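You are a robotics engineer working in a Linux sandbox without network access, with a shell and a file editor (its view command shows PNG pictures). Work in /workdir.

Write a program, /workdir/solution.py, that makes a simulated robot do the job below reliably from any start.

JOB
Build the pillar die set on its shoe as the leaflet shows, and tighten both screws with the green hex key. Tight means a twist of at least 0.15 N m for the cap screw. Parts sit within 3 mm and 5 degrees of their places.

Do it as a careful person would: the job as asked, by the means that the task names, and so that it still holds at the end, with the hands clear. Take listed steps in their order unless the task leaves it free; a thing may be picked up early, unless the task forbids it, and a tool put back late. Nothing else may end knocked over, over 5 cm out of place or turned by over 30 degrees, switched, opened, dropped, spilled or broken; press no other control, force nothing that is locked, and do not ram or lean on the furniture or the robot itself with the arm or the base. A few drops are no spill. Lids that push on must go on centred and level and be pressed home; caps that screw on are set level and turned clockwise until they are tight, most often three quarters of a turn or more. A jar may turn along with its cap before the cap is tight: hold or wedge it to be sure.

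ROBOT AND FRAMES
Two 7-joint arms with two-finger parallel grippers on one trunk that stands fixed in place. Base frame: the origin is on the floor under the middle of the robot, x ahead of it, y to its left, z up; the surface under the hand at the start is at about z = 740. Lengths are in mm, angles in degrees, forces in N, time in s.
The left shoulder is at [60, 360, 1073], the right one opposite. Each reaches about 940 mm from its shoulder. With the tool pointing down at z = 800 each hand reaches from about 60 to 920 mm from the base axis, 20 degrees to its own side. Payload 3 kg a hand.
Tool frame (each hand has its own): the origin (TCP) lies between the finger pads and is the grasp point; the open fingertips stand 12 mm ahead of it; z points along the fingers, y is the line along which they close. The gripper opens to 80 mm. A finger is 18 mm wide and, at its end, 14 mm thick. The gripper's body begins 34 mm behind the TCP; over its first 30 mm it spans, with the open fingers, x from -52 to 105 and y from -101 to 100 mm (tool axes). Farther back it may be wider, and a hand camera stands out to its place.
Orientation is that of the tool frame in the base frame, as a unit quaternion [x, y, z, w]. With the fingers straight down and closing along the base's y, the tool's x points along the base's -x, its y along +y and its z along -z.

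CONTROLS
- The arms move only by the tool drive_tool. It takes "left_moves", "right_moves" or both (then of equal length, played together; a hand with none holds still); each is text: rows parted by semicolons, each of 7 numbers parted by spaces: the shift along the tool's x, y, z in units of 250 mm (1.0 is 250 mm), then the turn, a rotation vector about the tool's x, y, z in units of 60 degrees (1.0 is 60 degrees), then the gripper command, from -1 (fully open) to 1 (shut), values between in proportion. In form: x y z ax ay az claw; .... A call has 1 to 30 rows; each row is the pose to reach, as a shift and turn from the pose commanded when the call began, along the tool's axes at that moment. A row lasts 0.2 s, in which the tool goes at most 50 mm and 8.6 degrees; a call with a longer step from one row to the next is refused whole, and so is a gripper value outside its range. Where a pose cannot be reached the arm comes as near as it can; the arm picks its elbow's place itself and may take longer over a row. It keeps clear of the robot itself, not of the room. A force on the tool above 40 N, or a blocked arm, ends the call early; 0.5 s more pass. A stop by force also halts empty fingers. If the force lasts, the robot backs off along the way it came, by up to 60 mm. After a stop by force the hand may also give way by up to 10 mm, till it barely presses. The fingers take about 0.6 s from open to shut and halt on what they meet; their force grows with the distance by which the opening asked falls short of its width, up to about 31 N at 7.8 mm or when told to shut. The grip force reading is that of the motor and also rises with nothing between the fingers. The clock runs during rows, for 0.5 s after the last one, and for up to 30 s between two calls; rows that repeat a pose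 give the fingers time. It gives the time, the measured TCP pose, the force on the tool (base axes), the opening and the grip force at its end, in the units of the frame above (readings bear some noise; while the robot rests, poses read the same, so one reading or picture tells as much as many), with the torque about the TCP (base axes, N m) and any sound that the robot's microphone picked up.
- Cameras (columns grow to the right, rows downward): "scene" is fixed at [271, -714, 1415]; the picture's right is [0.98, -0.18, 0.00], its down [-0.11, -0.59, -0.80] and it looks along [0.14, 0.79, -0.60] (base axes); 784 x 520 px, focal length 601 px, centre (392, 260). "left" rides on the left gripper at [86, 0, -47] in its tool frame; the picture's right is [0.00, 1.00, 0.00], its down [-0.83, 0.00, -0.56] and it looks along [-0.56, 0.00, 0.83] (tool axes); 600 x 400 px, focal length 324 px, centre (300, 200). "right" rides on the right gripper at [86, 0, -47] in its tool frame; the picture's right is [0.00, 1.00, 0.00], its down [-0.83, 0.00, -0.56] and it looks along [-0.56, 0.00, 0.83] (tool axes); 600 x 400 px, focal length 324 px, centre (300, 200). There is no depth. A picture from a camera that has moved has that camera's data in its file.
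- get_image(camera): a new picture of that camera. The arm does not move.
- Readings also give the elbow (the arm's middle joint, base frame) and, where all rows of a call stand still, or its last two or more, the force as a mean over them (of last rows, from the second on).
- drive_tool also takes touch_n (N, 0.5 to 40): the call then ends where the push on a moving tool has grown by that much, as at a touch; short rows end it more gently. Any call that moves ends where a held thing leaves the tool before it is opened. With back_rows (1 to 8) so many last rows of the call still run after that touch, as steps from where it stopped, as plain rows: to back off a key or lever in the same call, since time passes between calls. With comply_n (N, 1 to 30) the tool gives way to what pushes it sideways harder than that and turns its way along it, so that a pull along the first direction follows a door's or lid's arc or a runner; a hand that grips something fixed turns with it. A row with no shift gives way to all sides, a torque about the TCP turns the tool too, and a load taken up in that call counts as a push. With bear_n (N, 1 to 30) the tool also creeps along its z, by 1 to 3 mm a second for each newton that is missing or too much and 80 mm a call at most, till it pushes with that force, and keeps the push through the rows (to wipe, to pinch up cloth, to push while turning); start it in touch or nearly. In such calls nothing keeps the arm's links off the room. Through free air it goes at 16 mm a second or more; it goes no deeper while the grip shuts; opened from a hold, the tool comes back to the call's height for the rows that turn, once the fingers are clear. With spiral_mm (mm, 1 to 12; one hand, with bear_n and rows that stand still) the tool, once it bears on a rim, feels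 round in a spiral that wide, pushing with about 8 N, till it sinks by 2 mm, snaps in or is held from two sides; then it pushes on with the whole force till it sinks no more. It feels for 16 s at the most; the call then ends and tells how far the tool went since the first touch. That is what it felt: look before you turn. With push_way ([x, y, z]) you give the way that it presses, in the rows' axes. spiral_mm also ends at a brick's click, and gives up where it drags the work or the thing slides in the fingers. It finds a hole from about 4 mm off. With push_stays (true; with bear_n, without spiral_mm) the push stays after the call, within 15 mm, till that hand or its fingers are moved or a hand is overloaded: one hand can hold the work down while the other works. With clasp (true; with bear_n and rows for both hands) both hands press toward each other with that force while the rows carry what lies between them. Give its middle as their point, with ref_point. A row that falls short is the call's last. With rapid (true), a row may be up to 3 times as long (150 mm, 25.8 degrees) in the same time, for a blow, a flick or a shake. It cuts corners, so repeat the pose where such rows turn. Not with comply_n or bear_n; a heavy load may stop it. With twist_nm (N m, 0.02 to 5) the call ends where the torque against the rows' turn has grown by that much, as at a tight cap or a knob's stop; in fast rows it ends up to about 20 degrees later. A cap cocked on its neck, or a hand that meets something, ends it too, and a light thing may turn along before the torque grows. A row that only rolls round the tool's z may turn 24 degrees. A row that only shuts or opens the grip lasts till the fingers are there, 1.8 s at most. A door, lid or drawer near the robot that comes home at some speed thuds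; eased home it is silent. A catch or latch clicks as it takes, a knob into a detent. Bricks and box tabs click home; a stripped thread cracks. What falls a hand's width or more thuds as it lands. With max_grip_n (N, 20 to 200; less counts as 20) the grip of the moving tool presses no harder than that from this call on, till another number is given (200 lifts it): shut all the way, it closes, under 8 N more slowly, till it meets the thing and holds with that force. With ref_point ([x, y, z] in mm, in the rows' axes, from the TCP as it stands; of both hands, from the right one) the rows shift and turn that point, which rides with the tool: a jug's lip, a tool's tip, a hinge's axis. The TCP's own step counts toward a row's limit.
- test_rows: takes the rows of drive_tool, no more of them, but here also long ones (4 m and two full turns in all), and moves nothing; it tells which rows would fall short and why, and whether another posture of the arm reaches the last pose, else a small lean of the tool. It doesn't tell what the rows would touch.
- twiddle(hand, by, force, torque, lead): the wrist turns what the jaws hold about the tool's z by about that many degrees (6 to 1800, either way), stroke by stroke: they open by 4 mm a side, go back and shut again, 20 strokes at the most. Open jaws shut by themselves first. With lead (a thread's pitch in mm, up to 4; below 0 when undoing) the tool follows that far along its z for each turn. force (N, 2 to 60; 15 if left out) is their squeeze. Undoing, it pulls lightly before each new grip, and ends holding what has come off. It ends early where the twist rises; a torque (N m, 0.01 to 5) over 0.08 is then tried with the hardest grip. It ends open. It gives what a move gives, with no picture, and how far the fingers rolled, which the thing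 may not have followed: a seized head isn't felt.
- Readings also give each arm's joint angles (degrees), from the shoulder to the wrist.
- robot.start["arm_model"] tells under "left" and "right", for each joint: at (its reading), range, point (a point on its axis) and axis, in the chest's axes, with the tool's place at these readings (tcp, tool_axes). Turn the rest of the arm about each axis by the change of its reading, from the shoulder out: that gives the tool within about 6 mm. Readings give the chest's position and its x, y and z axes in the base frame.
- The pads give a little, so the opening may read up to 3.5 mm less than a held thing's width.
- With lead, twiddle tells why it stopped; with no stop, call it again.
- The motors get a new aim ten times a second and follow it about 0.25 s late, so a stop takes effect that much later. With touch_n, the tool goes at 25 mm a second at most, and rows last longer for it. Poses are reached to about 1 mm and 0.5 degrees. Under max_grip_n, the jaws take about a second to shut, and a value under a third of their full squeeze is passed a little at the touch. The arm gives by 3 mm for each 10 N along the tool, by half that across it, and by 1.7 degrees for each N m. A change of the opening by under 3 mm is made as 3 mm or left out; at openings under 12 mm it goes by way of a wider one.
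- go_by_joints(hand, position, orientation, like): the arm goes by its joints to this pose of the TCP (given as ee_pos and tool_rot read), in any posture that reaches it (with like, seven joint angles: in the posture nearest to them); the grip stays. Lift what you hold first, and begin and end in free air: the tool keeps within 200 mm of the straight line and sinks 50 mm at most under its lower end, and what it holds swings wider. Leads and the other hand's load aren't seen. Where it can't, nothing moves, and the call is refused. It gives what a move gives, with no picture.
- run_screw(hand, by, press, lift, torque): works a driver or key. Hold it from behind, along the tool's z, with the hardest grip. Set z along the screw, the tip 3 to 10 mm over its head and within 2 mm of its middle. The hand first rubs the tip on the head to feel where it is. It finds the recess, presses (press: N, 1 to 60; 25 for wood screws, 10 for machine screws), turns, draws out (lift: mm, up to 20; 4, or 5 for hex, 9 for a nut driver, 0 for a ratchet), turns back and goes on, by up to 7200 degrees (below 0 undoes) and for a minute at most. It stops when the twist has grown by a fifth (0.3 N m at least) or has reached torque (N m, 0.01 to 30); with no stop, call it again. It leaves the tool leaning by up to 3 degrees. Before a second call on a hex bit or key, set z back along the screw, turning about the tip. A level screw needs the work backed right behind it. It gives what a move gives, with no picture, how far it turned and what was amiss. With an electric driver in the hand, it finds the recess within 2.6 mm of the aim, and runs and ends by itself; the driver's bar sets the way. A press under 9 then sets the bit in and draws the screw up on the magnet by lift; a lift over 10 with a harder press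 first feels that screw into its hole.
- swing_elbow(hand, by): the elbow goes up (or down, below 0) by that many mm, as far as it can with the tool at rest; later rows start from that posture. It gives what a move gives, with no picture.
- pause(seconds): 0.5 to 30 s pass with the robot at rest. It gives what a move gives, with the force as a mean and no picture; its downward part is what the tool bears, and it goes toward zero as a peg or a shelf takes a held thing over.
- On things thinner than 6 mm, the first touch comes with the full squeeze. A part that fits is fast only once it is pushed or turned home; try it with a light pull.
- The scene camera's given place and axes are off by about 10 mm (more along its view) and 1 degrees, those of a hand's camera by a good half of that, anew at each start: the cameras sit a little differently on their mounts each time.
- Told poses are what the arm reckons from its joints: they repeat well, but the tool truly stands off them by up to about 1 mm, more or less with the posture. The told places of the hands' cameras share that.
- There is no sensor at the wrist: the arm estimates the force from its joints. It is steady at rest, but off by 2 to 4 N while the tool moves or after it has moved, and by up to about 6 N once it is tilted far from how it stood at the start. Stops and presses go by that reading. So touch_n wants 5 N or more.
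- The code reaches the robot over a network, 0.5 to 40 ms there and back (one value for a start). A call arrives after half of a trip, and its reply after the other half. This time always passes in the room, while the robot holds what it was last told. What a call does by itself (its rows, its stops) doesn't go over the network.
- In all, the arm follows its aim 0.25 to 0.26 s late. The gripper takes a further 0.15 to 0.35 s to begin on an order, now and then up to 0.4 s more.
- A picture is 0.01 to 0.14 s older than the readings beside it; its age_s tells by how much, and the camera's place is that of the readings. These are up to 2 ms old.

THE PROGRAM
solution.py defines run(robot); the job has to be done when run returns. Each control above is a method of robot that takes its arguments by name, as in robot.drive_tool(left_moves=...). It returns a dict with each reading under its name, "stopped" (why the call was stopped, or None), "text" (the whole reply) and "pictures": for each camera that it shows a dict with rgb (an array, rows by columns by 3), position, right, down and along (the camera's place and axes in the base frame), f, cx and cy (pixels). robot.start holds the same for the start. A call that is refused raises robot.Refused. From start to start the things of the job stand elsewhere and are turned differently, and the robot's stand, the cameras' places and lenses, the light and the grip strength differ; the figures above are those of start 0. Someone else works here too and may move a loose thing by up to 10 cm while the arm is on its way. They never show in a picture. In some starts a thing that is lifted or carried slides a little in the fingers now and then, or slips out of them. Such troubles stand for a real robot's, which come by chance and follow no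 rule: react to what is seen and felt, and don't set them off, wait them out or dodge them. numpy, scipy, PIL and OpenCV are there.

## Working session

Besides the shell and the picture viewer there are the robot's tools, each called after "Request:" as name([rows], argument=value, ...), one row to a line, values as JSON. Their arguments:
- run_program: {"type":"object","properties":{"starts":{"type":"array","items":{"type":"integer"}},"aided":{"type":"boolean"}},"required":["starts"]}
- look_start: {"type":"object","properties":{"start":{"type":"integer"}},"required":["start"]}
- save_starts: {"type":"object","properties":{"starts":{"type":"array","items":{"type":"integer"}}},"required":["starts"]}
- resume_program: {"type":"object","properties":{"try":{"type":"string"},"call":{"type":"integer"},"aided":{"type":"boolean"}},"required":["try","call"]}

Start 0 reads:
t: 0.0
left_ee_pos: [442.8, 295.8, 1046.4]
left_tool_rot: [0.0, 1.0, 0.0, 0.0]
left_force: [0.0, 0.0, 0.0]
left_wrist_torque: [0.0, 0.0, 0.0]
left_width: 80.0
left_grasp_force: 0.1
left_joint angles: [4.5, -26.6, 4.8, 149.4, 2.6, 57.1, 7.4]
left_elbow: [-7.9, 358.2, 1392.1]
right_ee_pos: [514.9, -157.3, 1097.4]
right_tool_rot: [0.0, 1.0, 0.0, 0.0]
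right_force: [0.0, 0.0, 0.0]
right_wrist_torque: [0.0, 0.0, 0.0]
right_width: 80.0
right_grasp_force: 0.1
right_joint angles: [18.3, -9.6, 5.5, 125.5, 1.0, 64.1, 23.2]
right_elbow: [83.9, -344.0, 1398.0]
chest position: [-0.0, 0.0, 1073.0]
chest axes: [[1.0, 0.0, 0.0], [0.0, 1.0, 0.0], [0.0, 0.0, 1.0]]
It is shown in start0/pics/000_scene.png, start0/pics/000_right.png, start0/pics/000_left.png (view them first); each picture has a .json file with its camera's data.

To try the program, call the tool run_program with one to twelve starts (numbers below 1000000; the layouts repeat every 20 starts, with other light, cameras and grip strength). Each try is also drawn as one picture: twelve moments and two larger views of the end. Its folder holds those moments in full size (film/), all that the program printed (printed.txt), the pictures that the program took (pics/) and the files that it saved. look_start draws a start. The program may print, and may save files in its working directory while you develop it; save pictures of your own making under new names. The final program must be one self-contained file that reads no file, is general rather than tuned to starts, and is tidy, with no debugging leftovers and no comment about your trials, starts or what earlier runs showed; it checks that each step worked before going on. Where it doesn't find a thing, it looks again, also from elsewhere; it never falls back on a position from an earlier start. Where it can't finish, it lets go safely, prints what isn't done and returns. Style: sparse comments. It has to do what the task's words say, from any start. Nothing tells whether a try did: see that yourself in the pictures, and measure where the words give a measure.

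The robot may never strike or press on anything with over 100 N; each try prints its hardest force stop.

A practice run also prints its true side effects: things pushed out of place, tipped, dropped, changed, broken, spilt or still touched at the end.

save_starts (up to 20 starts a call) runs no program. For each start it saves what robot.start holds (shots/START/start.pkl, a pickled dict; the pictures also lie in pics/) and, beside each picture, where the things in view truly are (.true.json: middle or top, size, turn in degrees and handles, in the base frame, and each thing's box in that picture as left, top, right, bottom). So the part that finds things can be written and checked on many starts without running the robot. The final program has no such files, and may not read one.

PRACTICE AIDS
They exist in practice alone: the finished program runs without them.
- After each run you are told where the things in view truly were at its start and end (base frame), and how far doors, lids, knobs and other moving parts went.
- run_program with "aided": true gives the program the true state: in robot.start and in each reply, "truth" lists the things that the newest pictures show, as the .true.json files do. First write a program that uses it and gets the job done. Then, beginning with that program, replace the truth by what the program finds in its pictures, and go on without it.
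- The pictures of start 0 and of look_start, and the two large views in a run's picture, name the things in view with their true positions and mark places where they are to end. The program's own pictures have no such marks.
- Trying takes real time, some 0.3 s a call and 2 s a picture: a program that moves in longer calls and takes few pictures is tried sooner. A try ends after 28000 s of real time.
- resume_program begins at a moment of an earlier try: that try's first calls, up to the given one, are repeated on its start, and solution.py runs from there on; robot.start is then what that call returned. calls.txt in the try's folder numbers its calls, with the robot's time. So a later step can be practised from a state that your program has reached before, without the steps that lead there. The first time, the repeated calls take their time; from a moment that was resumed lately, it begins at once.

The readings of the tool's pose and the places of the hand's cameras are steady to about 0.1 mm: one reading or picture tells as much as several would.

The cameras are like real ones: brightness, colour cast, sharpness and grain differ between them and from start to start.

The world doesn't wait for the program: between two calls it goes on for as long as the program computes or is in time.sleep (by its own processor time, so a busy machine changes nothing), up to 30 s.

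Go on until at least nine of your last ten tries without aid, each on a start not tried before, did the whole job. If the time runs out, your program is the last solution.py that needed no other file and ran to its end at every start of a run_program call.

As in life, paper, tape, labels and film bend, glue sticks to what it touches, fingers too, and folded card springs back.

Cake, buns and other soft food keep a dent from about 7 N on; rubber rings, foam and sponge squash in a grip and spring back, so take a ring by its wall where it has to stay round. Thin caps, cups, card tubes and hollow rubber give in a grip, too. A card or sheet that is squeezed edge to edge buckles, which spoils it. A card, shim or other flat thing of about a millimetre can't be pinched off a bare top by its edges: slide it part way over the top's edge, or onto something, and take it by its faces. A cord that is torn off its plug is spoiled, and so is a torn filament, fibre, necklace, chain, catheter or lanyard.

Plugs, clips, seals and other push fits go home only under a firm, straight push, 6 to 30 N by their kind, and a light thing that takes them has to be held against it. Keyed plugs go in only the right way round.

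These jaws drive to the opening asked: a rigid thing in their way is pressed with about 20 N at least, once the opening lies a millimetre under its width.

```bash
cd /workdir; ls -laR . | head -60; for f in start0/pics/*.json; do echo $f; cat $f; echo; done; nproc; free -g; python3 -V
```

```text
.:
total 16
drwxr-xr-x  4 agent agent 4096 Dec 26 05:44 .
drwxr-xr-x 22 root  root  4096 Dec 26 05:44 ..
drwxr-xr-x  2 agent agent 4096 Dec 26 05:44 pics
drwxr-xr-x  3 agent agent 4096 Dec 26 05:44 start0

./pics:
total 8
drwxr-xr-x 2 agent agent 4096 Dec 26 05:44 .
drwxr-xr-x 4 agent agent 4096 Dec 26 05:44 ..

./start0:
total 12
drwxr-xr-x 3 agent agent 4096 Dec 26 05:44 .
drwxr-xr-x 4 agent agent 4096 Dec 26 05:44 ..
drwxr-xr-x 2 agent agent 4096 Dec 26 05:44 pics

./start0/pics:
total 1216
drwxr-xr-x 2 agent agent   4096 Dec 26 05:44 .
drwxr-xr-x 3 agent agent   4096 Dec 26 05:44 ..
-rw-r--r-- 1 agent agent    193 Jan  1  1970 000_left.json
-rw-r--r-- 1 agent agent 333230 Jan  1  1970 000_left.png
-rw-r--r-- 1 agent agent    192 Jan  1  1970 000_right.json
-rw-r--r-- 1 agent agent 294207 Jan  1  1970 000_right.png
-rw-r--r-- 1 agent agent    197 Jan  1  1970 000_scene.json
-rw-r--r-- 1 agent agent 591812 Jan  1  1970 000_scene.png
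start0/pics/000_left.json
{"position": [358.2, 296.6, 1094.3], "right": [0.0015, 1.0, 0.0011], "down": [0.8268, -0.0019, 0.5623], "along": [0.5623, 0.0002, -0.8268], "f": 324.5, "cx": 300.0, "cy": 200.0, "age_s": 0.029}
start0/pics/000_right.json
{"position": [430.3, -156.1, 1144.3], "right": [0.0015, 1.0, 0.0009], "down": [0.827, -0.0018, 0.5621], "along": [0.5621, -0.0002, -0.827], "f": 324.5, "cx": 300.0, "cy": 200.0, "age_s": 0.05}
start0/pics/000_scene.json
{"position": [271.0, -714.0, 1415.0], "right": [0.9836, -0.1806, 0.0], "down": [-0.1083, -0.5898, -0.8003], "along": [0.1446, 0.7871, -0.5997], "f": 600.7, "cx": 392.0, "cy": 260.0, "age_s": 0.046}
2
               total        used        free      shared  buff/cache   available
Mem:               3           0           3           0           0           3
Swap:              0           0           0
Python 3.13.15
```

View /workdir/start0/pics/000_scene.png

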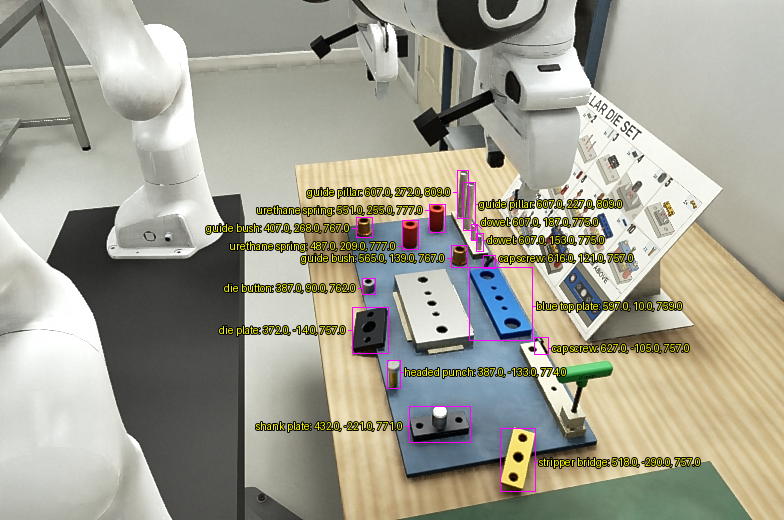

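View /workdir/start0/pics/000_right.png

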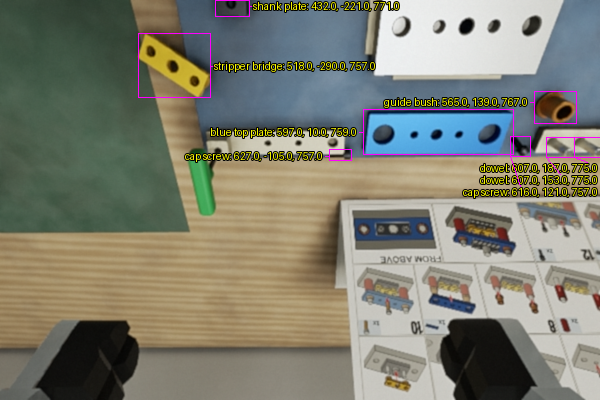

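View /workdir/start0/pics/000_left.png

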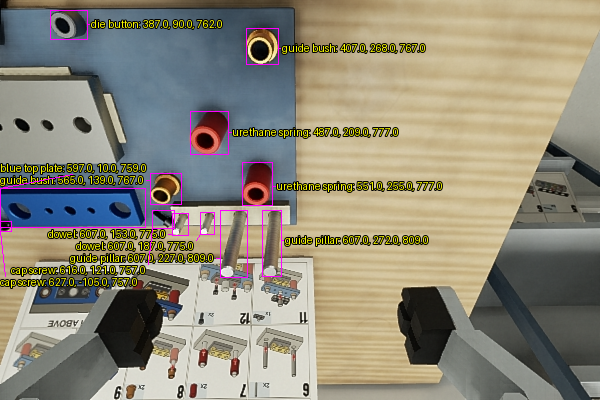

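Request:
save_starts(starts=[0,1,2,3,4,5,6,7,8,9,10,11,12,13,14,15,16,17,18,19])

```text
shots/0: start.pkl, pics/000_scene.true.json, pics/000_right.true.json, pics/000_left.true.json
shots/1: start.pkl, pics/000_scene.true.json, pics/000_right.true.json, pics/000_left.true.json
shots/2: start.pkl, pics/000_scene.true.json, pics/000_right.true.json, pics/000_left.true.json
shots/3: start.pkl, pics/000_scene.true.json, pics/000_right.true.json, pics/000_left.true.json
shots/4: start.pkl, pics/000_scene.true.json, pics/000_right.true.json, pics/000_left.true.json
shots/5: start.pkl, pics/000_scene.true.json, pics/000_right.true.json, pics/000_left.true.json
shots/6: start.pkl, pics/000_scene.true.json, pics/000_right.true.json, pics/000_left.true.json
shots/7: start.pkl, pics/000_scene.true.json, pics/000_right.true.json, pics/000_left.true.json
shots/8: start.pkl, pics/000_scene.true.json, pics/000_right.true.json, pics/000_left.true.json
shots/9: start.pkl, pics/000_scene.true.json, pics/000_right.true.json, pics/000_left.true.json
shots/10: start.pkl, pics/000_scene.true.json, pics/000_right.true.json, pics/000_left.true.json
shots/11: start.pkl, pics/000_scene.true.json, pics/000_right.true.json, pics/000_left.true.json
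shots/12: start.pkl, pics/000_scene.true.json, pics/000_right.true.json, pics/000_left.true.json
shots/13: start.pkl, pics/000_scene.true.json, pics/000_right.true.json, pics/000_left.true.json
shots/14: start.pkl, pics/000_scene.true.json, pics/000_right.true.json, pics/000_left.true.json
shots/15: start.pkl, pics/000_scene.true.json, pics/000_right.true.json, pics/000_left.true.json
shots/16: start.pkl, pics/000_scene.true.json, pics/000_right.true.json, pics/000_left.true.json
shots/17: start.pkl, pics/000_scene.true.json, pics/000_right.true.json, pics/000_left.true.json
shots/18: start.pkl, pics/000_scene.true.json, pics/000_right.true.json, pics/000_left.true.json
shots/19: start.pkl, pics/000_scene.true.json, pics/000_right.true.json, pics/000_left.true.json
```

```bash
cd /workdir; ls -R shots | head -30; cat shots/0/pics/*scene.true.json
```

```text
shots:
0
1
10
11
12
13
14
15
16
17
18
19
2
3
4
5
6
7
8
9

shots/0:
pics
start.pkl

shots/0/pics:
000_left.json
000_left.png
000_left.true.json
{"time_s": 0.0, "things": [{"name": "guide pillar", "centre": [607.0, 272.0, 809.0], "size": [16.0, 16.0, 112.0], "yaw": -90.0, "tilt": 0, "foot_top_z": [753.0, 865.0], "box": [457, 170, 468, 218]}, {"name": "dowel", "centre": [607.0, 187.0, 775.0], "size": [10.0, 10.0, 45.0], "yaw": -90.0, "tilt": 0, "foot_top_z": [753.0, 798.0], "box": [471, 224, 477, 240]}, {"name": "urethane spring", "centre": [551.0, 255.0, 777.0], "size": [30.0, 30.0, 50.0], "yaw": -169.0, "tilt": 0, "foot_top_z": [752.0, 802.0], "box": [429, 204, 445, 232]}, {"name": "guide bush", "centre": [407.0, 268.0, 767.0], "size": [31.0, 31.0, 30.0], "yaw": -123.0, "tilt": 0, "foot_top_z": [752.0, 782.0], "box": [356, 217, 372, 237]}, {"name": "guide pillar", "centre": [607.0, 227.0, 809.0], "size": [16.0, 16.0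, 112.0], "yaw": -90.0, "tilt": 0, "foot_top_z": [753.0, 865.0], "box": [463, 182, 475, 230]}, {"name": "dowel", "centre": [607.0, 153.0, 775.0], "size": [10.0, 10.0, 45.0], "yaw": -90.0, "tilt": 0, "foot_top_z": [753.0, 798.0], "box": [476, 233, 483, 251]}, {"name": "urethane spring", "centre": [487.0, 209.0, 777.0], "size": [30.0, 30.0, 50.0], "yaw": 63.0, "tilt": 0, "foot_top_z": [752.0, 802.0], "box": [402, 220, 418, 249]}, {"name": "guide bush", "centre": [565.0, 139.0, 767.0], "size": [31.0, 31.0, 30.0], "yaw": -100.0, "tilt": 0, "foot_top_z": [752.0, 782.0], "box": [451, 245, 467, 267]}, {"name": "die plate", "centre": [372.0, -14.0, 757.0], "size": [78.0, 52.0, 12.0], "yaw": -104.0, "tilt": 20, "foot_top_z": [740.0, 775.0], "box": [352, 307, 388, 353]}, {"name": "die button", "centre": [387.0, 90.0, 762.0], "size": [22.0, 22.0, 20.0], "yaw": 75.0, "tilt": 0, "foot_top_z": [752.0, 772.0], "box": [362, 278, 375, 294]}, {"name": "stripper bridge", "centre": [518.0, -290.0, 757.0], "size": [76.0, 28.0, 18.0], "yaw": 58.0, "tilt": 13, "foot_top_z": [740.0, 774.0], "box": [500, 428, 535, 491]}, {"name": "blue top plate", "centre": [597.0, 10.0, 759.0], "size": [168.0, 52.0, 14.0], "yaw": -90.0, "tilt": 0, "foot_top_z": [752.0, 766.0], "box": [469, 267, 532, 340]}, {"name": "headed punch", "centre": [387.0, -133.0, 774.0], "size": [18.0, 18.0, 45.0], "yaw": -57.0, "tilt": 0, "foot_top_z": [752.0, 797.0], "box": [387, 360, 400, 388]}, {"name": "shank plate", "centre": [432.0, -221.0, 771.0], "size": [76.0, 30.0, 38.0], "yaw": -1.0, "tilt": 0, "foot_top_z": [752.0, 790.0], "box": [409, 406, 470, 442]}, {"name": "cap screw", "centre": [616.0, 121.0, 757.0], "size": [13.0, 13.0, 28.0], "yaw": -75.0, "tilt": 81, "foot_top_z": [747.0, 767.0], "box": [483, 255, 495, 268]}, {"name":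 "cap screw", "centre": [627.0, -105.0, 757.0], "size": [13.0, 13.0, 28.0], "yaw": -142.0, "tilt": 81, "foot_top_z": [747.0, 767.0], "box": [534, 337, 548, 354]}]}
```

```bash
cd /workdir; cat > /tmp/t.py <<'E'
import json,pickle
for s in range(20):
    print('---',s)
    seen={}
    for c in ['scene','left','right']:
        for t in json.load(open(f'shots/{s}/pics/000_{c}.true.json'))['things']:
            k=(t['name'],tuple(t['centre']))
            seen[k]=t
    for k in sorted(seen):
        t=seen[k]
        print('  ',t['name'],t['centre'],t['yaw'],t['tilt'],t['foot_top_z'], {a:b for a,b in t.items() if a not in ('name','centre','yaw','tilt','foot_top_z','box','size')} or '', t['size'] if s==1 else '')
E
python3 /tmp/t.py | head -120; python3 -c "
import pickle
d=pickle.load(open('shots/0/start.pkl','rb'))
for k,v in d.items():
    if k!='pictures': print(k,v)
print(d['pictures'].keys(), d['pictures']['left'].keys())
"
```

```text
--- 0
   blue top plate [597.0, 10.0, 759.0] -90.0 0 [752.0, 766.0]  
   cap screw [616.0, 121.0, 757.0] -75.0 81 [747.0, 767.0]  
   cap screw [627.0, -105.0, 757.0] -142.0 81 [747.0, 767.0]  
   die button [387.0, 90.0, 762.0] 75.0 0 [752.0, 772.0]  
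   die plate [372.0, -14.0, 757.0] -104.0 20 [740.0, 775.0]  
   dowel [607.0, 153.0, 775.0] -90.0 0 [753.0, 798.0]  
   dowel [607.0, 187.0, 775.0] -90.0 0 [753.0, 798.0]  
   guide bush [407.0, 268.0, 767.0] -123.0 0 [752.0, 782.0]  
   guide bush [565.0, 139.0, 767.0] -100.0 0 [752.0, 782.0]  
   guide pillar [607.0, 227.0, 809.0] -90.0 0 [753.0, 865.0]  
   guide pillar [607.0, 272.0, 809.0] -90.0 0 [753.0, 865.0]  
   headed punch [387.0, -133.0, 774.0] -57.0 0 [752.0, 797.0]  
   shank plate [432.0, -221.0, 771.0] -1.0 0 [752.0, 790.0]  
   stripper bridge [518.0, -290.0, 757.0] 58.0 13 [740.0, 774.0]  
   urethane spring [487.0, 209.0, 777.0] 63.0 0 [752.0, 802.0]  
   urethane spring [551.0, 255.0, 777.0] -169.0 0 [752.0, 802.0]  
--- 1
   blue top plate [632.0, 73.0, 759.0] 89.0 0 [752.0, 766.0]  [168.0, 52.0, 14.0]
   cap screw [535.0, -241.0, 745.0] -72.0 81 [735.0, 755.0]  [13.0, 13.0, 28.0]
   cap screw [694.0, -149.0, 751.0] -23.0 115 [739.0, 763.0]  [13.0, 13.0, 28.0]
   die button [428.0, 16.0, 762.0] -90.0 0 [752.0, 772.0]  [22.0, 22.0, 20.0]
   die plate [509.0, 355.0, 757.0] 34.0 15 [740.0, 774.0]  [78.0, 52.0, 12.0]
   dowel [657.0, 203.0, 775.0] -90.0 0 [753.0, 798.0]  [10.0, 10.0, 45.0]
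   dowel [657.0, 237.0, 775.0] -90.0 0 [753.0, 798.0]  [10.0, 10.0, 45.0]
   guide bush [384.0, 340.0, 754.0] -88.0 98 [734.0, 773.0]  [31.0, 31.0, 30.0]
   guide bush [390.0, 165.0, 754.0] 79.0 98 [730.0, 777.0]  [31.0, 31.0, 30.0]
   guide pillar [657.0, 277.0, 809.0] -90.0 0 [753.0, 865.0]  [16.0, 16.0, 112.0]
   guide pillar [657.0, 322.0, 809.0] -90.0 0 [753.0, 865.0]  [16.0, 16.0, 112.0]
   headed punch [600.0, -119.0, 774.0] -134.0 0 [752.0, 797.0]  [18.0, 18.0, 45.0]
   shank plate [491.0, -119.0, 771.0] 10.0 0 [752.0, 790.0]  [76.0, 30.0, 38.0]
   stripper bridge [491.0, -198.0, 761.0] -96.0 0 [752.0, 770.0]  [76.0, 28.0, 18.0]
   urethane spring [484.0, 219.0, 777.0] 143.0 0 [752.0, 802.0]  [30.0, 30.0, 50.0]
   urethane spring [538.0, 206.0, 777.0] -70.0 0 [752.0, 802.0]  [30.0, 30.0, 50.0]
--- 2
   blue top plate [597.0, -140.0, 759.0] -90.0 0 [752.0, 766.0]  
   cap screw [444.0, -280.0, 757.0] 157.0 81 [747.0, 767.0]  
   cap screw [504.0, -259.0, 757.0] -50.0 81 [747.0, 767.0]  
   die button [549.0, 133.0, 762.0] -47.0 0 [752.0, 772.0]  
   die plate [371.0, 99.0, 757.0] 50.0 15 [740.0, 774.0]  
   dowel [607.0, 3.0, 775.0] -90.0 0 [753.0, 798.0]  
   dowel [607.0, 37.0, 775.0] -90.0 0 [753.0, 798.0]  
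   guide bush [392.0, -19.0, 767.0] 77.0 0 [752.0, 782.0]  
   guide bush [481.0, 79.0, 767.0] 39.0 0 [752.0, 782.0]  
   guide pillar [607.0, 77.0, 809.0] -90.0 0 [753.0, 865.0]  
   guide pillar [607.0, 122.0, 809.0] -90.0 0 [753.0, 865.0]  
   headed punch [491.0, -353.0, 774.0] -14.0 0 [752.0, 797.0]  
   shank plate [360.0, -215.0, 768.0] 9.0 14 [740.0, 796.0]  
   stripper bridge [497.0, -429.0, 761.0] 171.0 0 [752.0, 770.0]  
   urethane spring [498.0, 143.0, 777.0] -109.0 0 [752.0, 802.0]  
   urethane spring [535.0, 56.0, 777.0] -90.0 0 [752.0, 802.0]  
--- 3
   blue top plate [697.0, 10.0, 759.0] -90.0 0 [752.0, 766.0]  
   cap screw [678.0, -127.0, 758.0] -15.0 84 [750.0, 766.0]  
   cap screw [745.0, 69.0, 751.0] 14.0 115 [739.0, 763.0]  
   die button [456.0, 138.0, 751.0] 92.0 90 [735.0, 766.0]  
   die plate [494.0, 251.0, 758.0] -31.0 0 [752.0, 764.0]  
   dowel [707.0, 153.0, 775.0] -90.0 0 [753.0, 798.0]  
   dowel [707.0, 187.0, 775.0] -90.0 0 [753.0, 798.0]  
   guide bush [489.0, 30.0, 767.0] 104.0 0 [752.0, 782.0]  
   guide bush [573.0, 268.0, 767.0] -90.0 0 [752.0, 782.0]  
   guide pillar [707.0, 227.0, 809.0] -90.0 0 [753.0, 865.0]  
   guide pillar [707.0, 272.0, 809.0] -90.0 0 [753.0, 865.0]  
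   headed punch [672.0, -222.0, 774.0] 171.0 0 [752.0, 797.0]  
   shank plate [615.0, -141.0, 771.0] 69.0 0 [752.0, 790.0]  
   stripper bridge [535.0, -261.0, 761.0] 66.0 0 [752.0, 770.0]  
   urethane spring [635.0, 268.0, 777.0] -90.0 0 [752.0, 802.0]  
   urethane spring [649.0, 179.0, 777.0] -147.0 0 [752.0, 802.0]  
--- 4
   blue top plate [547.0, -90.0, 759.0] -90.0 0 [752.0, 766.0]  
   cap screw [386.0, -231.0, 757.0] -145.0 81 [747.0, 767.0]  
   cap screw [484.0, -361.0, 757.0] -134.0 81 [747.0, 767.0]  
   die button [341.0, 26.0, 762.0] -16.0 0 [752.0, 772.0]  
   die plate [358.0, 134.0, 758.0] 26.0 0 [752.0, 764.0]  
   dowel [557.0, 53.0, 775.0] -90.0 0 [753.0, 798.0]  
   dowel [557.0, 87.0, 775.0] -90.0 0 [753.0, 798.0]  
   guide bush [325.0, 216.0, 760.0] -63.0 28 [737.0, 783.0]  
   guide bush [497.0, 49.0, 767.0] -35.0 0 [752.0, 782.0]  
   guide pillar [557.0, 127.0, 809.0] -90.0 0 [753.0, 865.0]  
   guide pillar [557.0, 172.0, 809.0] -90.0 0 [753.0, 865.0]  
   headed punch [529.0, -316.0, 774.0] 90.0 0 [752.0, 797.0]  
   shank plate [414.0, -339.0, 771.0] 6.0 0 [752.0, 790.0]  
   stripper bridge [316.0, -195.0, 757.0] 116.0 14 [738.0, 775.0]  
   urethane spring [418.0, 52.0, 777.0] 107.0 0 [752.0, 802.0]  
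   urethane spring [454.0, 160.0, 777.0] -170.0 0 [752.0, 802.0]  
--- 5
   blue top plate [547.0, -90.0, 759.0] -90.0 0 [752.0, 766.0]  
   cap screw [384.0, -212.0, 757.0] 7.0 81 [747.0, 767.0]  
   cap screw [507.0, -224.0, 757.0] 106.0 81 [747.0, 767.0]  
   die button [335.0, 224.0, 751.0] 2.0 90 [735.0, 766.0]  
   die plate [357.0, 115.0, 758.0] -90.0 0 [752.0, 764.0]  
   dowel [557.0, 53.0, 775.0] -90.0 0 [753.0, 798.0]  
   dowel [557.0, 87.0, 775.0] -90.0 0 [753.0, 798.0]  
   guide bush [326.0, 13.0, 767.0] -161.0 0 [752.0, 782.0]  
   guide bush [495.0, 182.0, 767.0] 105.0 0 [752.0, 782.0]  
   guide pillar [557.0, 127.0, 809.0] -90.0 0 [753.0, 865.0]  
   guide pillar [557.0, 172.0, 809.0] -90.0 0 [753.0, 865.0]  
   headed punch [450.0, -202.0, 774.0] 130.0 0 [752.0, 797.0]  
   shank plate [482.0, -354.0, 771.0] 82.0 0 [752.0, 790.0]  
   stripper bridge [333.0, -310.0, 757.0] -148.0 13 [739.0, 774.0]  
   urethane spring [434.0, 86.0, 777.0] 75.0 0 [752.0, 802.0]  
   urethane spring [507.0, 69.0, 777.0] 95.0 0 [752.0, 802.0]  
--- 6
   blue top plate [547.0, -40.0, 759.0] -90.0 0 [752.0, 766.0]  
   cap screw [440.0, -200.0, 757.0] -149.0 81 [747.0, 767.0]  
   cap screw [592.0, -213.0, 751.0] 55.0 113 [739.0, 762.0]  
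   die button [485.0, 82.0, 762.0] 25.0 0 [752.0, 772.0]  
   die plate [322.0, 168.0, 758.0] 28.0 15 [740.0, 775.0]  
   dowel [557.0, 103.0, 775.0] -90.0 0 [753.0, 798.0]  
   dowel [557.0, 137.0, 775.0] -90.0 0 [753.0, 798.0]  
   guide bush [335.0, 94.0, 767.0] 154.0 0 [752.0, 782.0]  
   guide bush [423.0, 218.0, 767.0] -90.0 0 [752.0, 782.0]  
   guide pillar [557.0, 177.0, 809.0] -90.0 0 [753.0, 865.0]  
   guide pillar [557.0, 222.0, 809.0] -90.0 0 [753.0, 865.0]  
   headed punch [597.0, -256.0, 762.0] -70.0 0 [740.0, 785.0]  
   shank plate [331.0, -41.0, 771.0] 79.0 0 [752.0, 790.0]  
   stripper bridge [384.0, -356.0, 752.0] -12.0 69 [736.0, 769.0]  
   urethane spring [475.0, 171.0, 777.0] 86.0 0 [752.0, 802.0]  
   urethane spring [504.0, 286.0, 755.0] 179.0 90 [738.0, 772.0]  
--- 7
stopped None
text t: 0.0
left_ee_pos: [442.8, 295.8, 1046.4]
left_tool_rot: [0.0, 1.0, 0.0, 0.0]
left_force: [0.0, 0.0, 0.0]
left_wrist_torque: [0.0, 0.0, 0.0]
left_width: 80.0
left_grasp_force: 0.1
left_joint angles: [4.5, -26.6, 4.8, 149.4, 2.6, 57.1, 7.4]
left_elbow: [-7.9, 358.2, 1392.1]
right_ee_pos: [514.9, -157.3, 1097.4]
right_tool_rot: [0.0, 1.0, 0.0, 0.0]
right_force: [0.0, 0.0, 0.0]
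right_wrist_torque: [0.0, 0.0, 0.0]
right_width: 80.0
right_grasp_force: 0.1
right_joint angles: [18.3, -9.6, 5.5, 125.5, 1.0, 64.1, 23.2]
right_elbow: [83.9, -344.0, 1398.0]
chest position: [-0.0, 0.0, 1073.0]
chest axes: [[1.0, 0.0, 0.0], [0.0, 1.0, 0.0], [0.0, 0.0, 1.0]]
t 0.0
left_ee_pos [442.8, 295.8, 1046.4]
left_tool_rot [0.0, 1.0, 0.0, 0.0]
left_force [0.0, 0.0, 0.0]
left_wrist_torque [0.0, 0.0, 0.0]
left_width 80.0
left_grasp_force 0.1
left_joint angles [4.5, -26.6, 4.8, 149.4, 2.6, 57.1, 7.4]
left_elbow [-7.9, 358.2, 1392.1]
right_ee_pos [514.9, -157.3, 1097.4]
right_tool_rot [0.0, 1.0, 0.0, 0.0]
right_force [0.0, 0.0, 0.0]
right_wrist_torque [0.0, 0.0, 0.0]
right_width 80.0
right_grasp_force 0.1
right_joint angles [18.3, -9.6, 5.5, 125.5, 1.0, 64.1, 23.2]
right_elbow [83.9, -344.0, 1398.0]
chest position [-0.0, 0.0, 1073.0]
chest axes [[1.0, 0.0, 0.0], [0.0, 1.0, 0.0], [0.0, 0.0, 1.0]]
arm_model {'left': {'at': [4.54, -26.58, 4.8, 149.38, 2.55, 57.14, 7.45], 'range': [[-164.0, 164.0], [-99.0, 99.0], [-164.0, 164.0], [6.0, 174.0], [-164.0, 164.0], [-33.0, 179.0], [-209.0, 119.0]], 'point': [[60.0, 360.0, 0.0], [60.0, 360.0, 0.0], [-81.0, 371.2, 282.6], [-8.2, 358.5, 319.4], [355.5, 307.2, 180.3], [355.5, 307.2, 180.3], [442.8, 295.8, 73.3]], 'axis': [[0.0, 0.0, -1.0], [0.0792, 0.9969, 0.0], [0.4461, -0.0354, -0.8943], [0.1536, 0.9874, 0.0375], [-0.833, 0.109, 0.5424], [0.1297, 0.9916, 0.0001], [-0.0002, 0.0, 1.0]], 'slides': [False, False, False, False, False, False, False], 'tcp': [442.8, 295.8, -26.7], 'tool_axes': [[-1.0, 0.0001, -0.0002], [0.0001, 1.0, 0.0], [0.0002, 0.0, -1.0]]}, 'right': {'at': [18.27, -9.64, 5.48, 125.55, 1.0, 64.06, 23.25], 'range': [[-164.0, 164.0], [-99.0, 99.0], [-164.0, 164.0], [6.0, 174.0], [-164.0, 164.0], [-33.0, 179.0], [-209.0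, 119.0]], 'point': [[60.0, -360.0, 0.0], [60.0, -360.0, 0.0], [9.7, -376.6, 311.5], [84.1, -343.7, 325.3], [434.0, -192.0, 231.5], [434.0, -192.0, 231.5], [514.9, -157.3, 124.5]], 'axis': [[0.0, 0.0, 1.0], [-0.3136, 0.9496, 0.0], [-0.1591, -0.0525, 0.9859], [-0.4015, 0.9157, -0.016], [0.8263, 0.3546, -0.4375], [-0.3945, 0.9189, -0.0003], [0.0, -0.0003, -1.0]], 'slides': [False, False, False, False, False, False, False], 'tcp': [514.9, -157.3, 24.5], 'tool_axes': [[-1.0, 0.0002, 0.0], [0.0002, 1.0, -0.0003], [0.0, -0.0003, -1.0]]}}
dict_keys(['scene', 'right', 'left']) dict_keys(['position', 'right', 'down', 'along', 'f', 'cx', 'cy', 'age_s', 'rgb'])Traceback (most recent call last):
  File "/tmp/t.py", line 11, in <module>
    print('  ',t['name'],t['centre'],t['yaw'],t['tilt'],t['foot_top_z'], {a:b for a,b in t.items() if a not in ('name','centre','yaw','tilt','foot_top_z','box','size')} or '', t['size'] if s==1 else '')
    ~~~~~^^^^^^^^^^^^^^^^^^^^^^^^^^^^^^^^^^^^^^^^^^^^^^^^^^^^^^^^^^^^^^^^^^^^^^^^^^^^^^^^^^^^^^^^^^^^^^^^^^^^^^^^^^^^^^^^^^^^^^^^^^^^^^^^^^^^^^^^^^^^^^^^^^^^^^^^^^^^^^^^^^^^^^^^^^^^^^^^^^^^^^^^^^^^^^^^^
BrokenPipeError: [Errno 32] Broken pipe
```

```bash
cd /workdir; python3 -c "
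from PIL import Image
for k in range(2):
    W=Image.new('RGB',(784*2,520*3))
    for i in range(6):
        W.paste(Image.open(f'shots/{k*6+i}/pics/000_scene.png'),((i%2)*784,(i//2)*520))
    W.save(f'/tmp/m{k}.png')
"
```

```text
(no output)
```

View /tmp/m0.png

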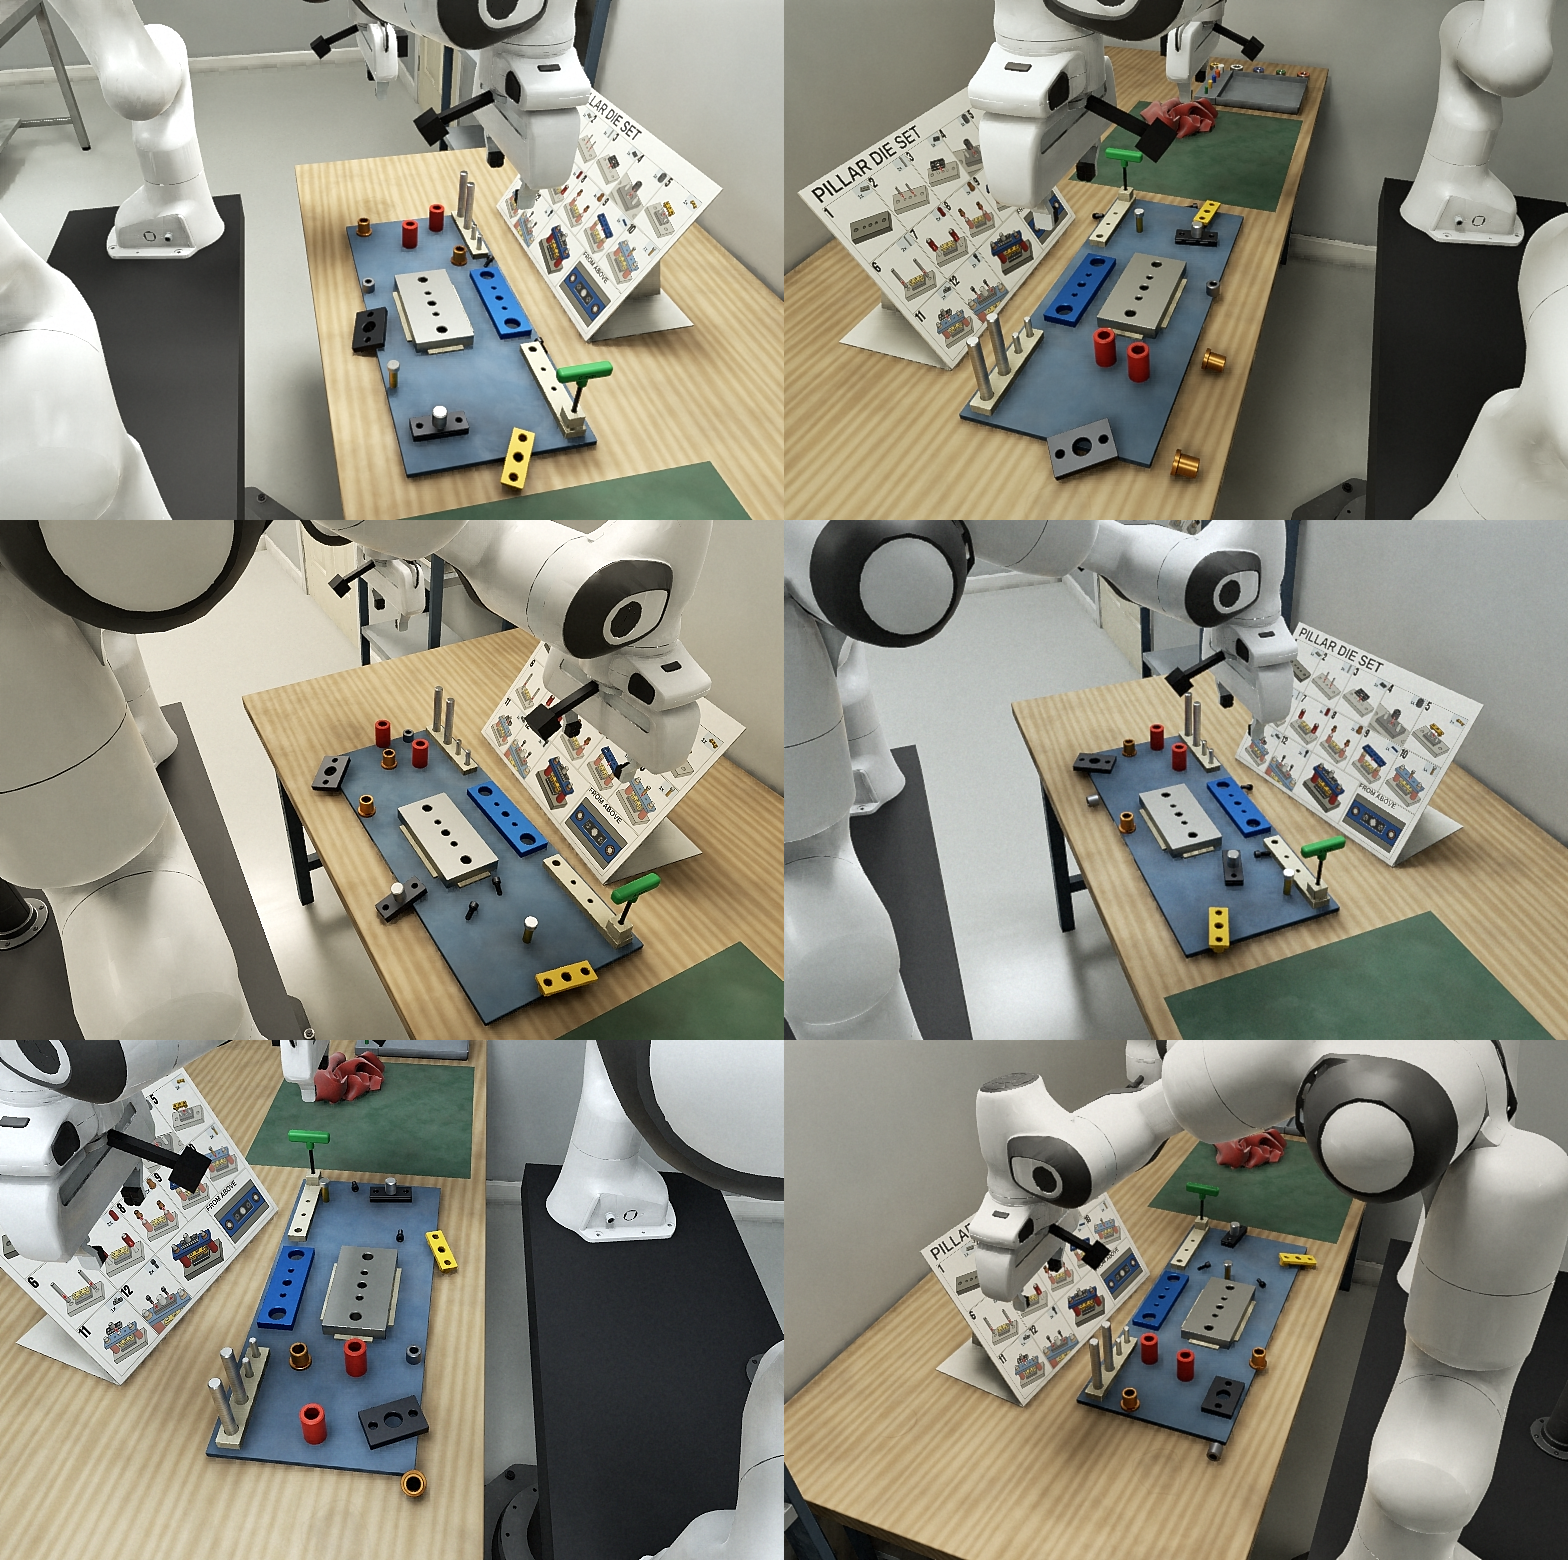

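```bash
cd /workdir; cat > /tmp/t.py <<'E'
import json,pickle
import numpy as np
for s in range(20):
    seen={}
    for c in ['scene','left','right']:
        for t in json.load(open(f'shots/{s}/pics/000_{c}.true.json'))['things']:
            k=(t['name'],tuple(t['centre']))
            seen[k]=t
    p=[t['centre'] for t in seen.values() if t['name']=='guide pillar']
    p=max(p,key=lambda a:a[1])
    o=np.array([p[0]-107,p[1]-262])
    d=pickle.load(open(f'shots/{s}/start.pkl','rb'))
    print('---',s,'origin',o,len(seen),d['left_ee_pos'],d['right_ee_pos'],np.round(d['pictures']['scene']['position']))
    out=[]
    for k in sorted(seen):
        t=seen[k]
        if t['name'] in('guide pillar','dowel') and t['tilt']==0 and abs(t['centre'][0]-p[0])<2: continue
        c=t['centre']
        out.append(f"{t['name'].split()[-1] if 'plate' not in t['name'] else t['name'].split()[0]}({c[0]-o[0]:.0f},{c[1]-o[1]:.0f},{c[2]:.0f} y{t['yaw']:.0f}{' T%d'%t['tilt'] if t['tilt'] else ''})")
    print('   ',' '.join(out))
E
python3 /tmp/t.py
```

```text
--- 0 origin [500.  10.] 16 [442.8, 295.8, 1046.4] [514.9, -157.3, 1097.4] [ 271. -714. 1415.]
    blue(97,0,759 y-90) screw(116,111,757 y-75 T81) screw(127,-115,757 y-142 T81) button(-113,80,762 y75) die(-128,-24,757 y-104 T20) bush(-93,258,767 y-123) bush(65,129,767 y-100) punch(-113,-143,774 y-57) shank(-68,-231,771 y-1) bridge(18,-300,757 y58 T13) spring(-13,199,777 y63) spring(51,245,777 y-169)
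--- 1 origin [550.  60.] 16 [523.2, 293.3, 1079.9] [520.0, -178.9, 1021.4] [ 275.  745. 1360.]
    blue(82,13,759 y89) screw(-15,-301,745 y-72 T81) screw(144,-209,751 y-23 T115) button(-122,-44,762 y-90) die(-41,295,757 y34 T15) bush(-166,280,754 y-88 T98) bush(-160,105,754 y79 T98) punch(50,-179,774 y-134) shank(-59,-179,771 y10) bridge(-59,-258,761 y-96) spring(-66,159,777 y143) spring(-12,146,777 y-70)
--- 2 origin [ 500. -140.] 16 [540.3, 194.2, 1000.5] [577.2, -305.8, 1033.7] [ 128. -688. 1454.]
    blue(97,0,759 y-90) screw(-56,-140,757 y157 T81) screw(4,-119,757 y-50 T81) button(49,273,762 y-47) die(-129,239,757 y50 T15) bush(-108,121,767 y77) bush(-19,219,767 y39) punch(-9,-213,774 y-14) shank(-140,-75,768 y9 T14) bridge(-3,-289,761 y171) spring(-2,283,777 y-109) spring(35,196,777 y-90)
--- 3 origin [600.  10.] 16 [593.2, 264.4, 1098.6] [606.3, -156.0, 1059.3] [ 185. -930. 1548.]
    blue(97,0,759 y-90) screw(78,-137,758 y-15 T84) screw(145,59,751 y14 T115) button(-144,128,751 y92 T90) die(-106,241,758 y-31) bush(-111,20,767 y104) bush(-27,258,767 y-90) punch(72,-232,774 y171) shank(15,-151,771 y69) bridge(-65,-271,761 y66) spring(35,258,777 y-90) spring(49,169,777 y-147)
--- 4 origin [450. -90.] 16 [627.8, 130.1, 1056.7] [510.2, -251.7, 1023.7] [ 312.  553. 1432.]
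    blue(97,0,759 y-90) screw(-64,-141,757 y-145 T81) screw(34,-271,757 y-134 T81) button(-109,116,762 y-16) die(-92,224,758 y26) bush(-125,306,760 y-63 T28) bush(47,139,767 y-35) punch(79,-226,774 y90) shank(-36,-249,771 y6) bridge(-134,-105,757 y116 T14) spring(-32,142,777 y107) spring(4,250,777 y-170)
--- 5 origin [450. -90.] 16 [592.6, 245.3, 1024.0] [640.1, -279.5, 1009.7] [ 137.  904. 1606.]
    blue(97,0,759 y-90) screw(-66,-122,757 y7 T81) screw(57,-134,757 y106 T81) button(-115,314,751 y2 T90) die(-93,205,758 y-90) bush(-124,103,767 y-161) bush(45,272,767 y105) punch(0,-112,774 y130) shank(32,-264,771 y82) bridge(-117,-220,757 y-148 T13) spring(-16,176,777 y75) spring(57,159,777 y95)
--- 6 origin [450. -40.] 16 [557.8, 271.3, 1041.2] [502.3, -230.4, 1042.1] [ 254.   20. 1736.]
    blue(97,0,759 y-90) screw(-10,-160,757 y-149 T81) screw(142,-173,751 y55 T113) button(35,122,762 y25) die(-128,208,758 y28 T15) bush(-115,134,767 y154) bush(-27,258,767 y-90) punch(147,-216,762 y-70) shank(-119,-1,771 y79) bridge(-66,-316,752 y-12 T69) spring(25,211,777 y86) spring(54,326,755 y179 T90)
--- 7 origin [450.  60.] 16 [516.5, 362.1, 1084.3] [640.7, -105.6, 1057.6] [ 105.  678. 1398.]
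    blue(97,0,759 y-90) screw(-56,-305,745 y25 T81) screw(-29,-251,757 y-176 T81) button(-119,111,762 y166) die(-123,298,756 y66 T12) bush(-27,258,767 y-90) bush(-15,121,767 y6) punch(146,-187,762 y-147) shank(10,-143,771 y-115) bridge(-123,-134,761 y-87) spring(-118,-5,777 y-92) spring(-100,168,777 y37)
--- 8 origin [450.  10.] 16 [443.4, 291.5, 1074.7] [636.0, -165.7, 1055.2] [ 122.  669. 1384.]
    blue(97,0,759 y-90) screw(-130,-234,752 y-145 T43) screw(142,90,745 y41 T81) button(-92,30,762 y-17) die(-121,224,758 y-70) bush(-112,93,767 y138) bush(60,141,767 y77) punch(-148,-263,748 y82 T85) shank(25,-264,771 y-87) bridge(-136,-101,757 y171 T13) spring(1,212,777 y-13) spring(35,258,777 y-90)
--- 9 origin [500.  60.] 16 [477.0, 448.9, 1020.0] [484.0, -34.1, 1033.0] [ 174.  225. 1692.]
    blue(97,0,759 y-90) screw(-52,-278,757 y107 T81) screw(-11,-199,757 y-145 T81) button(-38,124,762 y162) die(-93,205,758 y-90) bush(-124,1,767 y-89) bush(-96,329,754 y1 T98) punch(141,189,762 y-32) shank(-113,70,771 y112) bridge(-166,-169,749 y-92 T180) spring(-2,191,777 y123) spring(51,197,777 y80)
--- 10 origin [550.  10.] 16 [505.2, 221.3, 1027.6] [622.0, -212.2, 1038.5] [  86. -530. 1423.]
    blue(97,0,759 y-90) screw(-149,-227,745 y32 T81) screw(-55,-145,757 y-153 T81) button(68,-123,762 y-8) die(-126,289,756 y-41 T15) bush(-47,203,767 y-112) bush(64,120,767 y95) punch(-148,-262,748 y-65 T85) shank(-56,-250,771 y-109) bridge(-135,-132,757 y-33 T13) spring(-159,200,755 y-89 T90) spring(-156,91,755 y-89 T90)
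--- 11 origin [550. -90.] 16 [522.5, 132.0, 1065.7] [506.5, -277.6, 1103.4] [ -51. -884. 1631.]
    blue(97,0,759 y-90) screw(-13,-136,757 y-165 T81) screw(43,-322,745 y-176 T81) button(-54,127,762 y-76) die(-133,178,756 y-65 T15) bush(-13,250,767 y85) bush(29,132,767 y52) punch(26,-297,762 y65) shank(-123,-100,771 y-103) bridge(-21,-301,757 y102 T13) spring(35,196,777 y-90) spring(45,288,777 y-150)
--- 12 origin [650. -40.] 16 [462.9, 290.2, 1023.7] [536.8, -223.2, 1074.2] [ 623.  572. 1526.]
    blue(97,0,759 y-90) screw(-146,-301,745 y6 T81) screw(-86,-92,757 y143 T81) button(113,109,762 y12) die(-110,301,755 y171 T17) bush(-27,196,767 y-90) bush(-23,269,767 y-117) punch(-31,149,774 y117) shank(-4,-248,771 y13) bridge(-125,37,757 y41 T13) spring(-89,125,777 y-73) spring(63,205,777 y-53)
--- 13 origin [ 450. -140.] 16 [612.1, 155.2, 1104.4] [511.7, -345.0, 1013.6] [-158.  170. 1569.]
    blue(97,0,759 y-90) screw(-68,-198,757 y120 T81) screw(42,-181,757 y143 T81) button(-146,119,751 y90 T90) die(-54,196,758 y47) bush(-101,-22,767 y166) bush(-15,307,760 y-157 T27) punch(-131,-256,762 y33) shank(-5,-171,771 y-111) bridge(-128,-151,757 y122 T13) spring(32,156,777 y-111) spring(41,288,777 y30)
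--- 14 origin [450.  60.] 16 [396.2, 336.0, 1068.6] [541.2, -6.8, 1035.9] [  96. -859. 1612.]
    blue(97,0,759 y-90) screw(-98,-230,757 y125 T81) screw(43,-131,757 y64 T81) button(-112,83,762 y50) die(-127,207,758 y-56 T16) bush(-142,322,754 y21 T98) bush(22,251,767 y-101) punch(49,154,774 y-72) shank(43,-184,771 y9) bridge(-120,-81,761 y-108) spring(3,128,777 y114) spring(65,202,777 y-95)
--- 15 origin [500. -40.] 16 [582.5, 347.1, 1045.6] [640.4, -181.9, 999.0] [  51.  661. 1438.]
    blue(97,0,759 y-90) screw(-97,-17,757 y75 T81) screw(26,-116,757 y158 T81) button(-113,34,762 y-95) die(-6,298,756 y-34 T14) bush(-94,283,767 y50) bush(-57,202,767 y-98) punch(142,-199,762 y-96) shank(-42,-210,771 y-149) bridge(-141,-141,752 y98 T69) spring(-81,133,777 y-16) spring(48,169,777 y26)
--- 16 origin [500.  60.] 16 [503.1, 455.0, 1032.6] [624.7, -41.5, 1079.1] [ 306. -524. 1497.]
    blue(110,11,759 y-73) screw(-112,-164,757 y150 T81) screw(161,-214,745 y-151 T81) button(-77,208,762 y102) die(-135,-13,756 y30 T12) bush(-10,145,767 y-178) bush(29,269,767 y-22) punch(-118,-89,774 y71) shank(-13,-146,771 y141) bridge(-91,-318,754 y-4 T90) spring(-168,185,755 y-90 T90) spring(-120,271,777 y-159)
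--- 17 origin [ 450. -140.] 16 [666.5, 164.8, 1090.6] [598.5, -351.0, 1026.7] [ 242.  -11. 1782.]
    blue(97,0,759 y-90) screw(6,-271,757 y-69 T81) screw(49,-182,757 y-150 T81) button(-101,106,762 y77) die(-121,223,758 y102) bush(-111,-28,767 y-65) bush(-22,143,767 y-120) punch(-108,-111,774 y21) shank(-78,-272,771 y-132) bridge(-118,-197,757 y-171 T13) spring(-51,329,755 y180 T90) spring(46,281,777 y146)
--- 18 origin [450. -40.] 16 [542.8, 248.9, 1038.7] [639.3, -223.5, 1003.9] [ 125. -671. 1412.]
    blue(97,0,759 y-90) screw(-106,-47,757 y55 T81) screw(-37,-174,757 y115 T81) button(-105,78,762 y111) die(-93,252,758 y-76) bush(-83,126,767 y24) bush(18,285,767 y115) punch(57,-297,762 y58) shank(-86,-288,771 y71) bridge(1,-299,757 y61 T13) spring(-15,157,777 y-46) spring(50,144,777 y72)
--- 19 origin [550.  10.] 16 [450.3, 303.1, 1026.8] [657.0, -163.8, 1013.9] [ 168. -899. 1617.]
    blue(97,0,759 y-90) screw(29,-152,757 y92 T81) screw(82,-299,751 y-71 T116) button(52,113,762 y-106) die(-114,235,758 y-110) bush(-161,79,754 y-97 T98) bush(-31,306,760 y-23 T28) punch(-81,-234,774 y157) shank(-46,-135,771 y-179) bridge(-1,-293,757 y-91 T13) spring(-16,149,777 y178) spring(52,269,777 y119)
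```

```bash
cd /workdir; mkdir -p dev; cat > solution.py <<'E'
import numpy as np, time
from scipy.spatial.transform import Rotation as Rot

def run(robot):
    st = {'r': robot.start}
    def pose(h):
        r = st['r']
        return np.array(r[h+'_ee_pos']), Rot.from_quat(r[h+'_tool_rot'])
    def move(h, p, R, g=-1):
        p0, R0 = pose(h)
        d = R0.inv().apply(np.array(p)-p0); w = (R0.inv()*R).as_rotvec(degrees=True)
        n = int(max(1, np.ceil(np.linalg.norm(d)/45), np.ceil(np.linalg.norm(w)/8)))
        rows = ['%f %f %f %f %f %f %f' % (*(d*k/n/250), *(w*k/n/60), g) for k in list(range(1, n+1))+[n]]
        t=time.time()
        r = robot.drive_tool(**{h+'_moves': ';'.join(rows)})
        st['r'] = r
        print(time.time()-t, r['stopped'], r['t'], r[h+'_ee_pos'], list(r.get('pictures', {}).keys()))
        return r
    down = Rot.from_quat([0, 1, 0, 0])
    print([a for a in dir(robot) if not a.startswith('_')])
    print(robot.start.get('truth'))
    r = move('right', [500, -300, 1100], down)
    print(r['text'])
    tilt = Rot.from_euler('y', -10, degrees=True)*down
    for p in ([650, 190, 1000], [680, 120, 960], [680, 250, 960], [660, 100, 900], [660, 230, 920], [720, 130, 1000], [720, 260, 1000]):
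        move('left', p, tilt)
        t=time.time()
        r = robot.get_image(camera='left')
        print('img', time.time()-t, r['t'] if 't' in r else None)
    print(r['text'], r.keys())
    move('left', [500, 300, 1050], down)
    move('left', [520, 10, 900], down)
    robot.get_image(camera='left')
E
```

```text
(no output)
```

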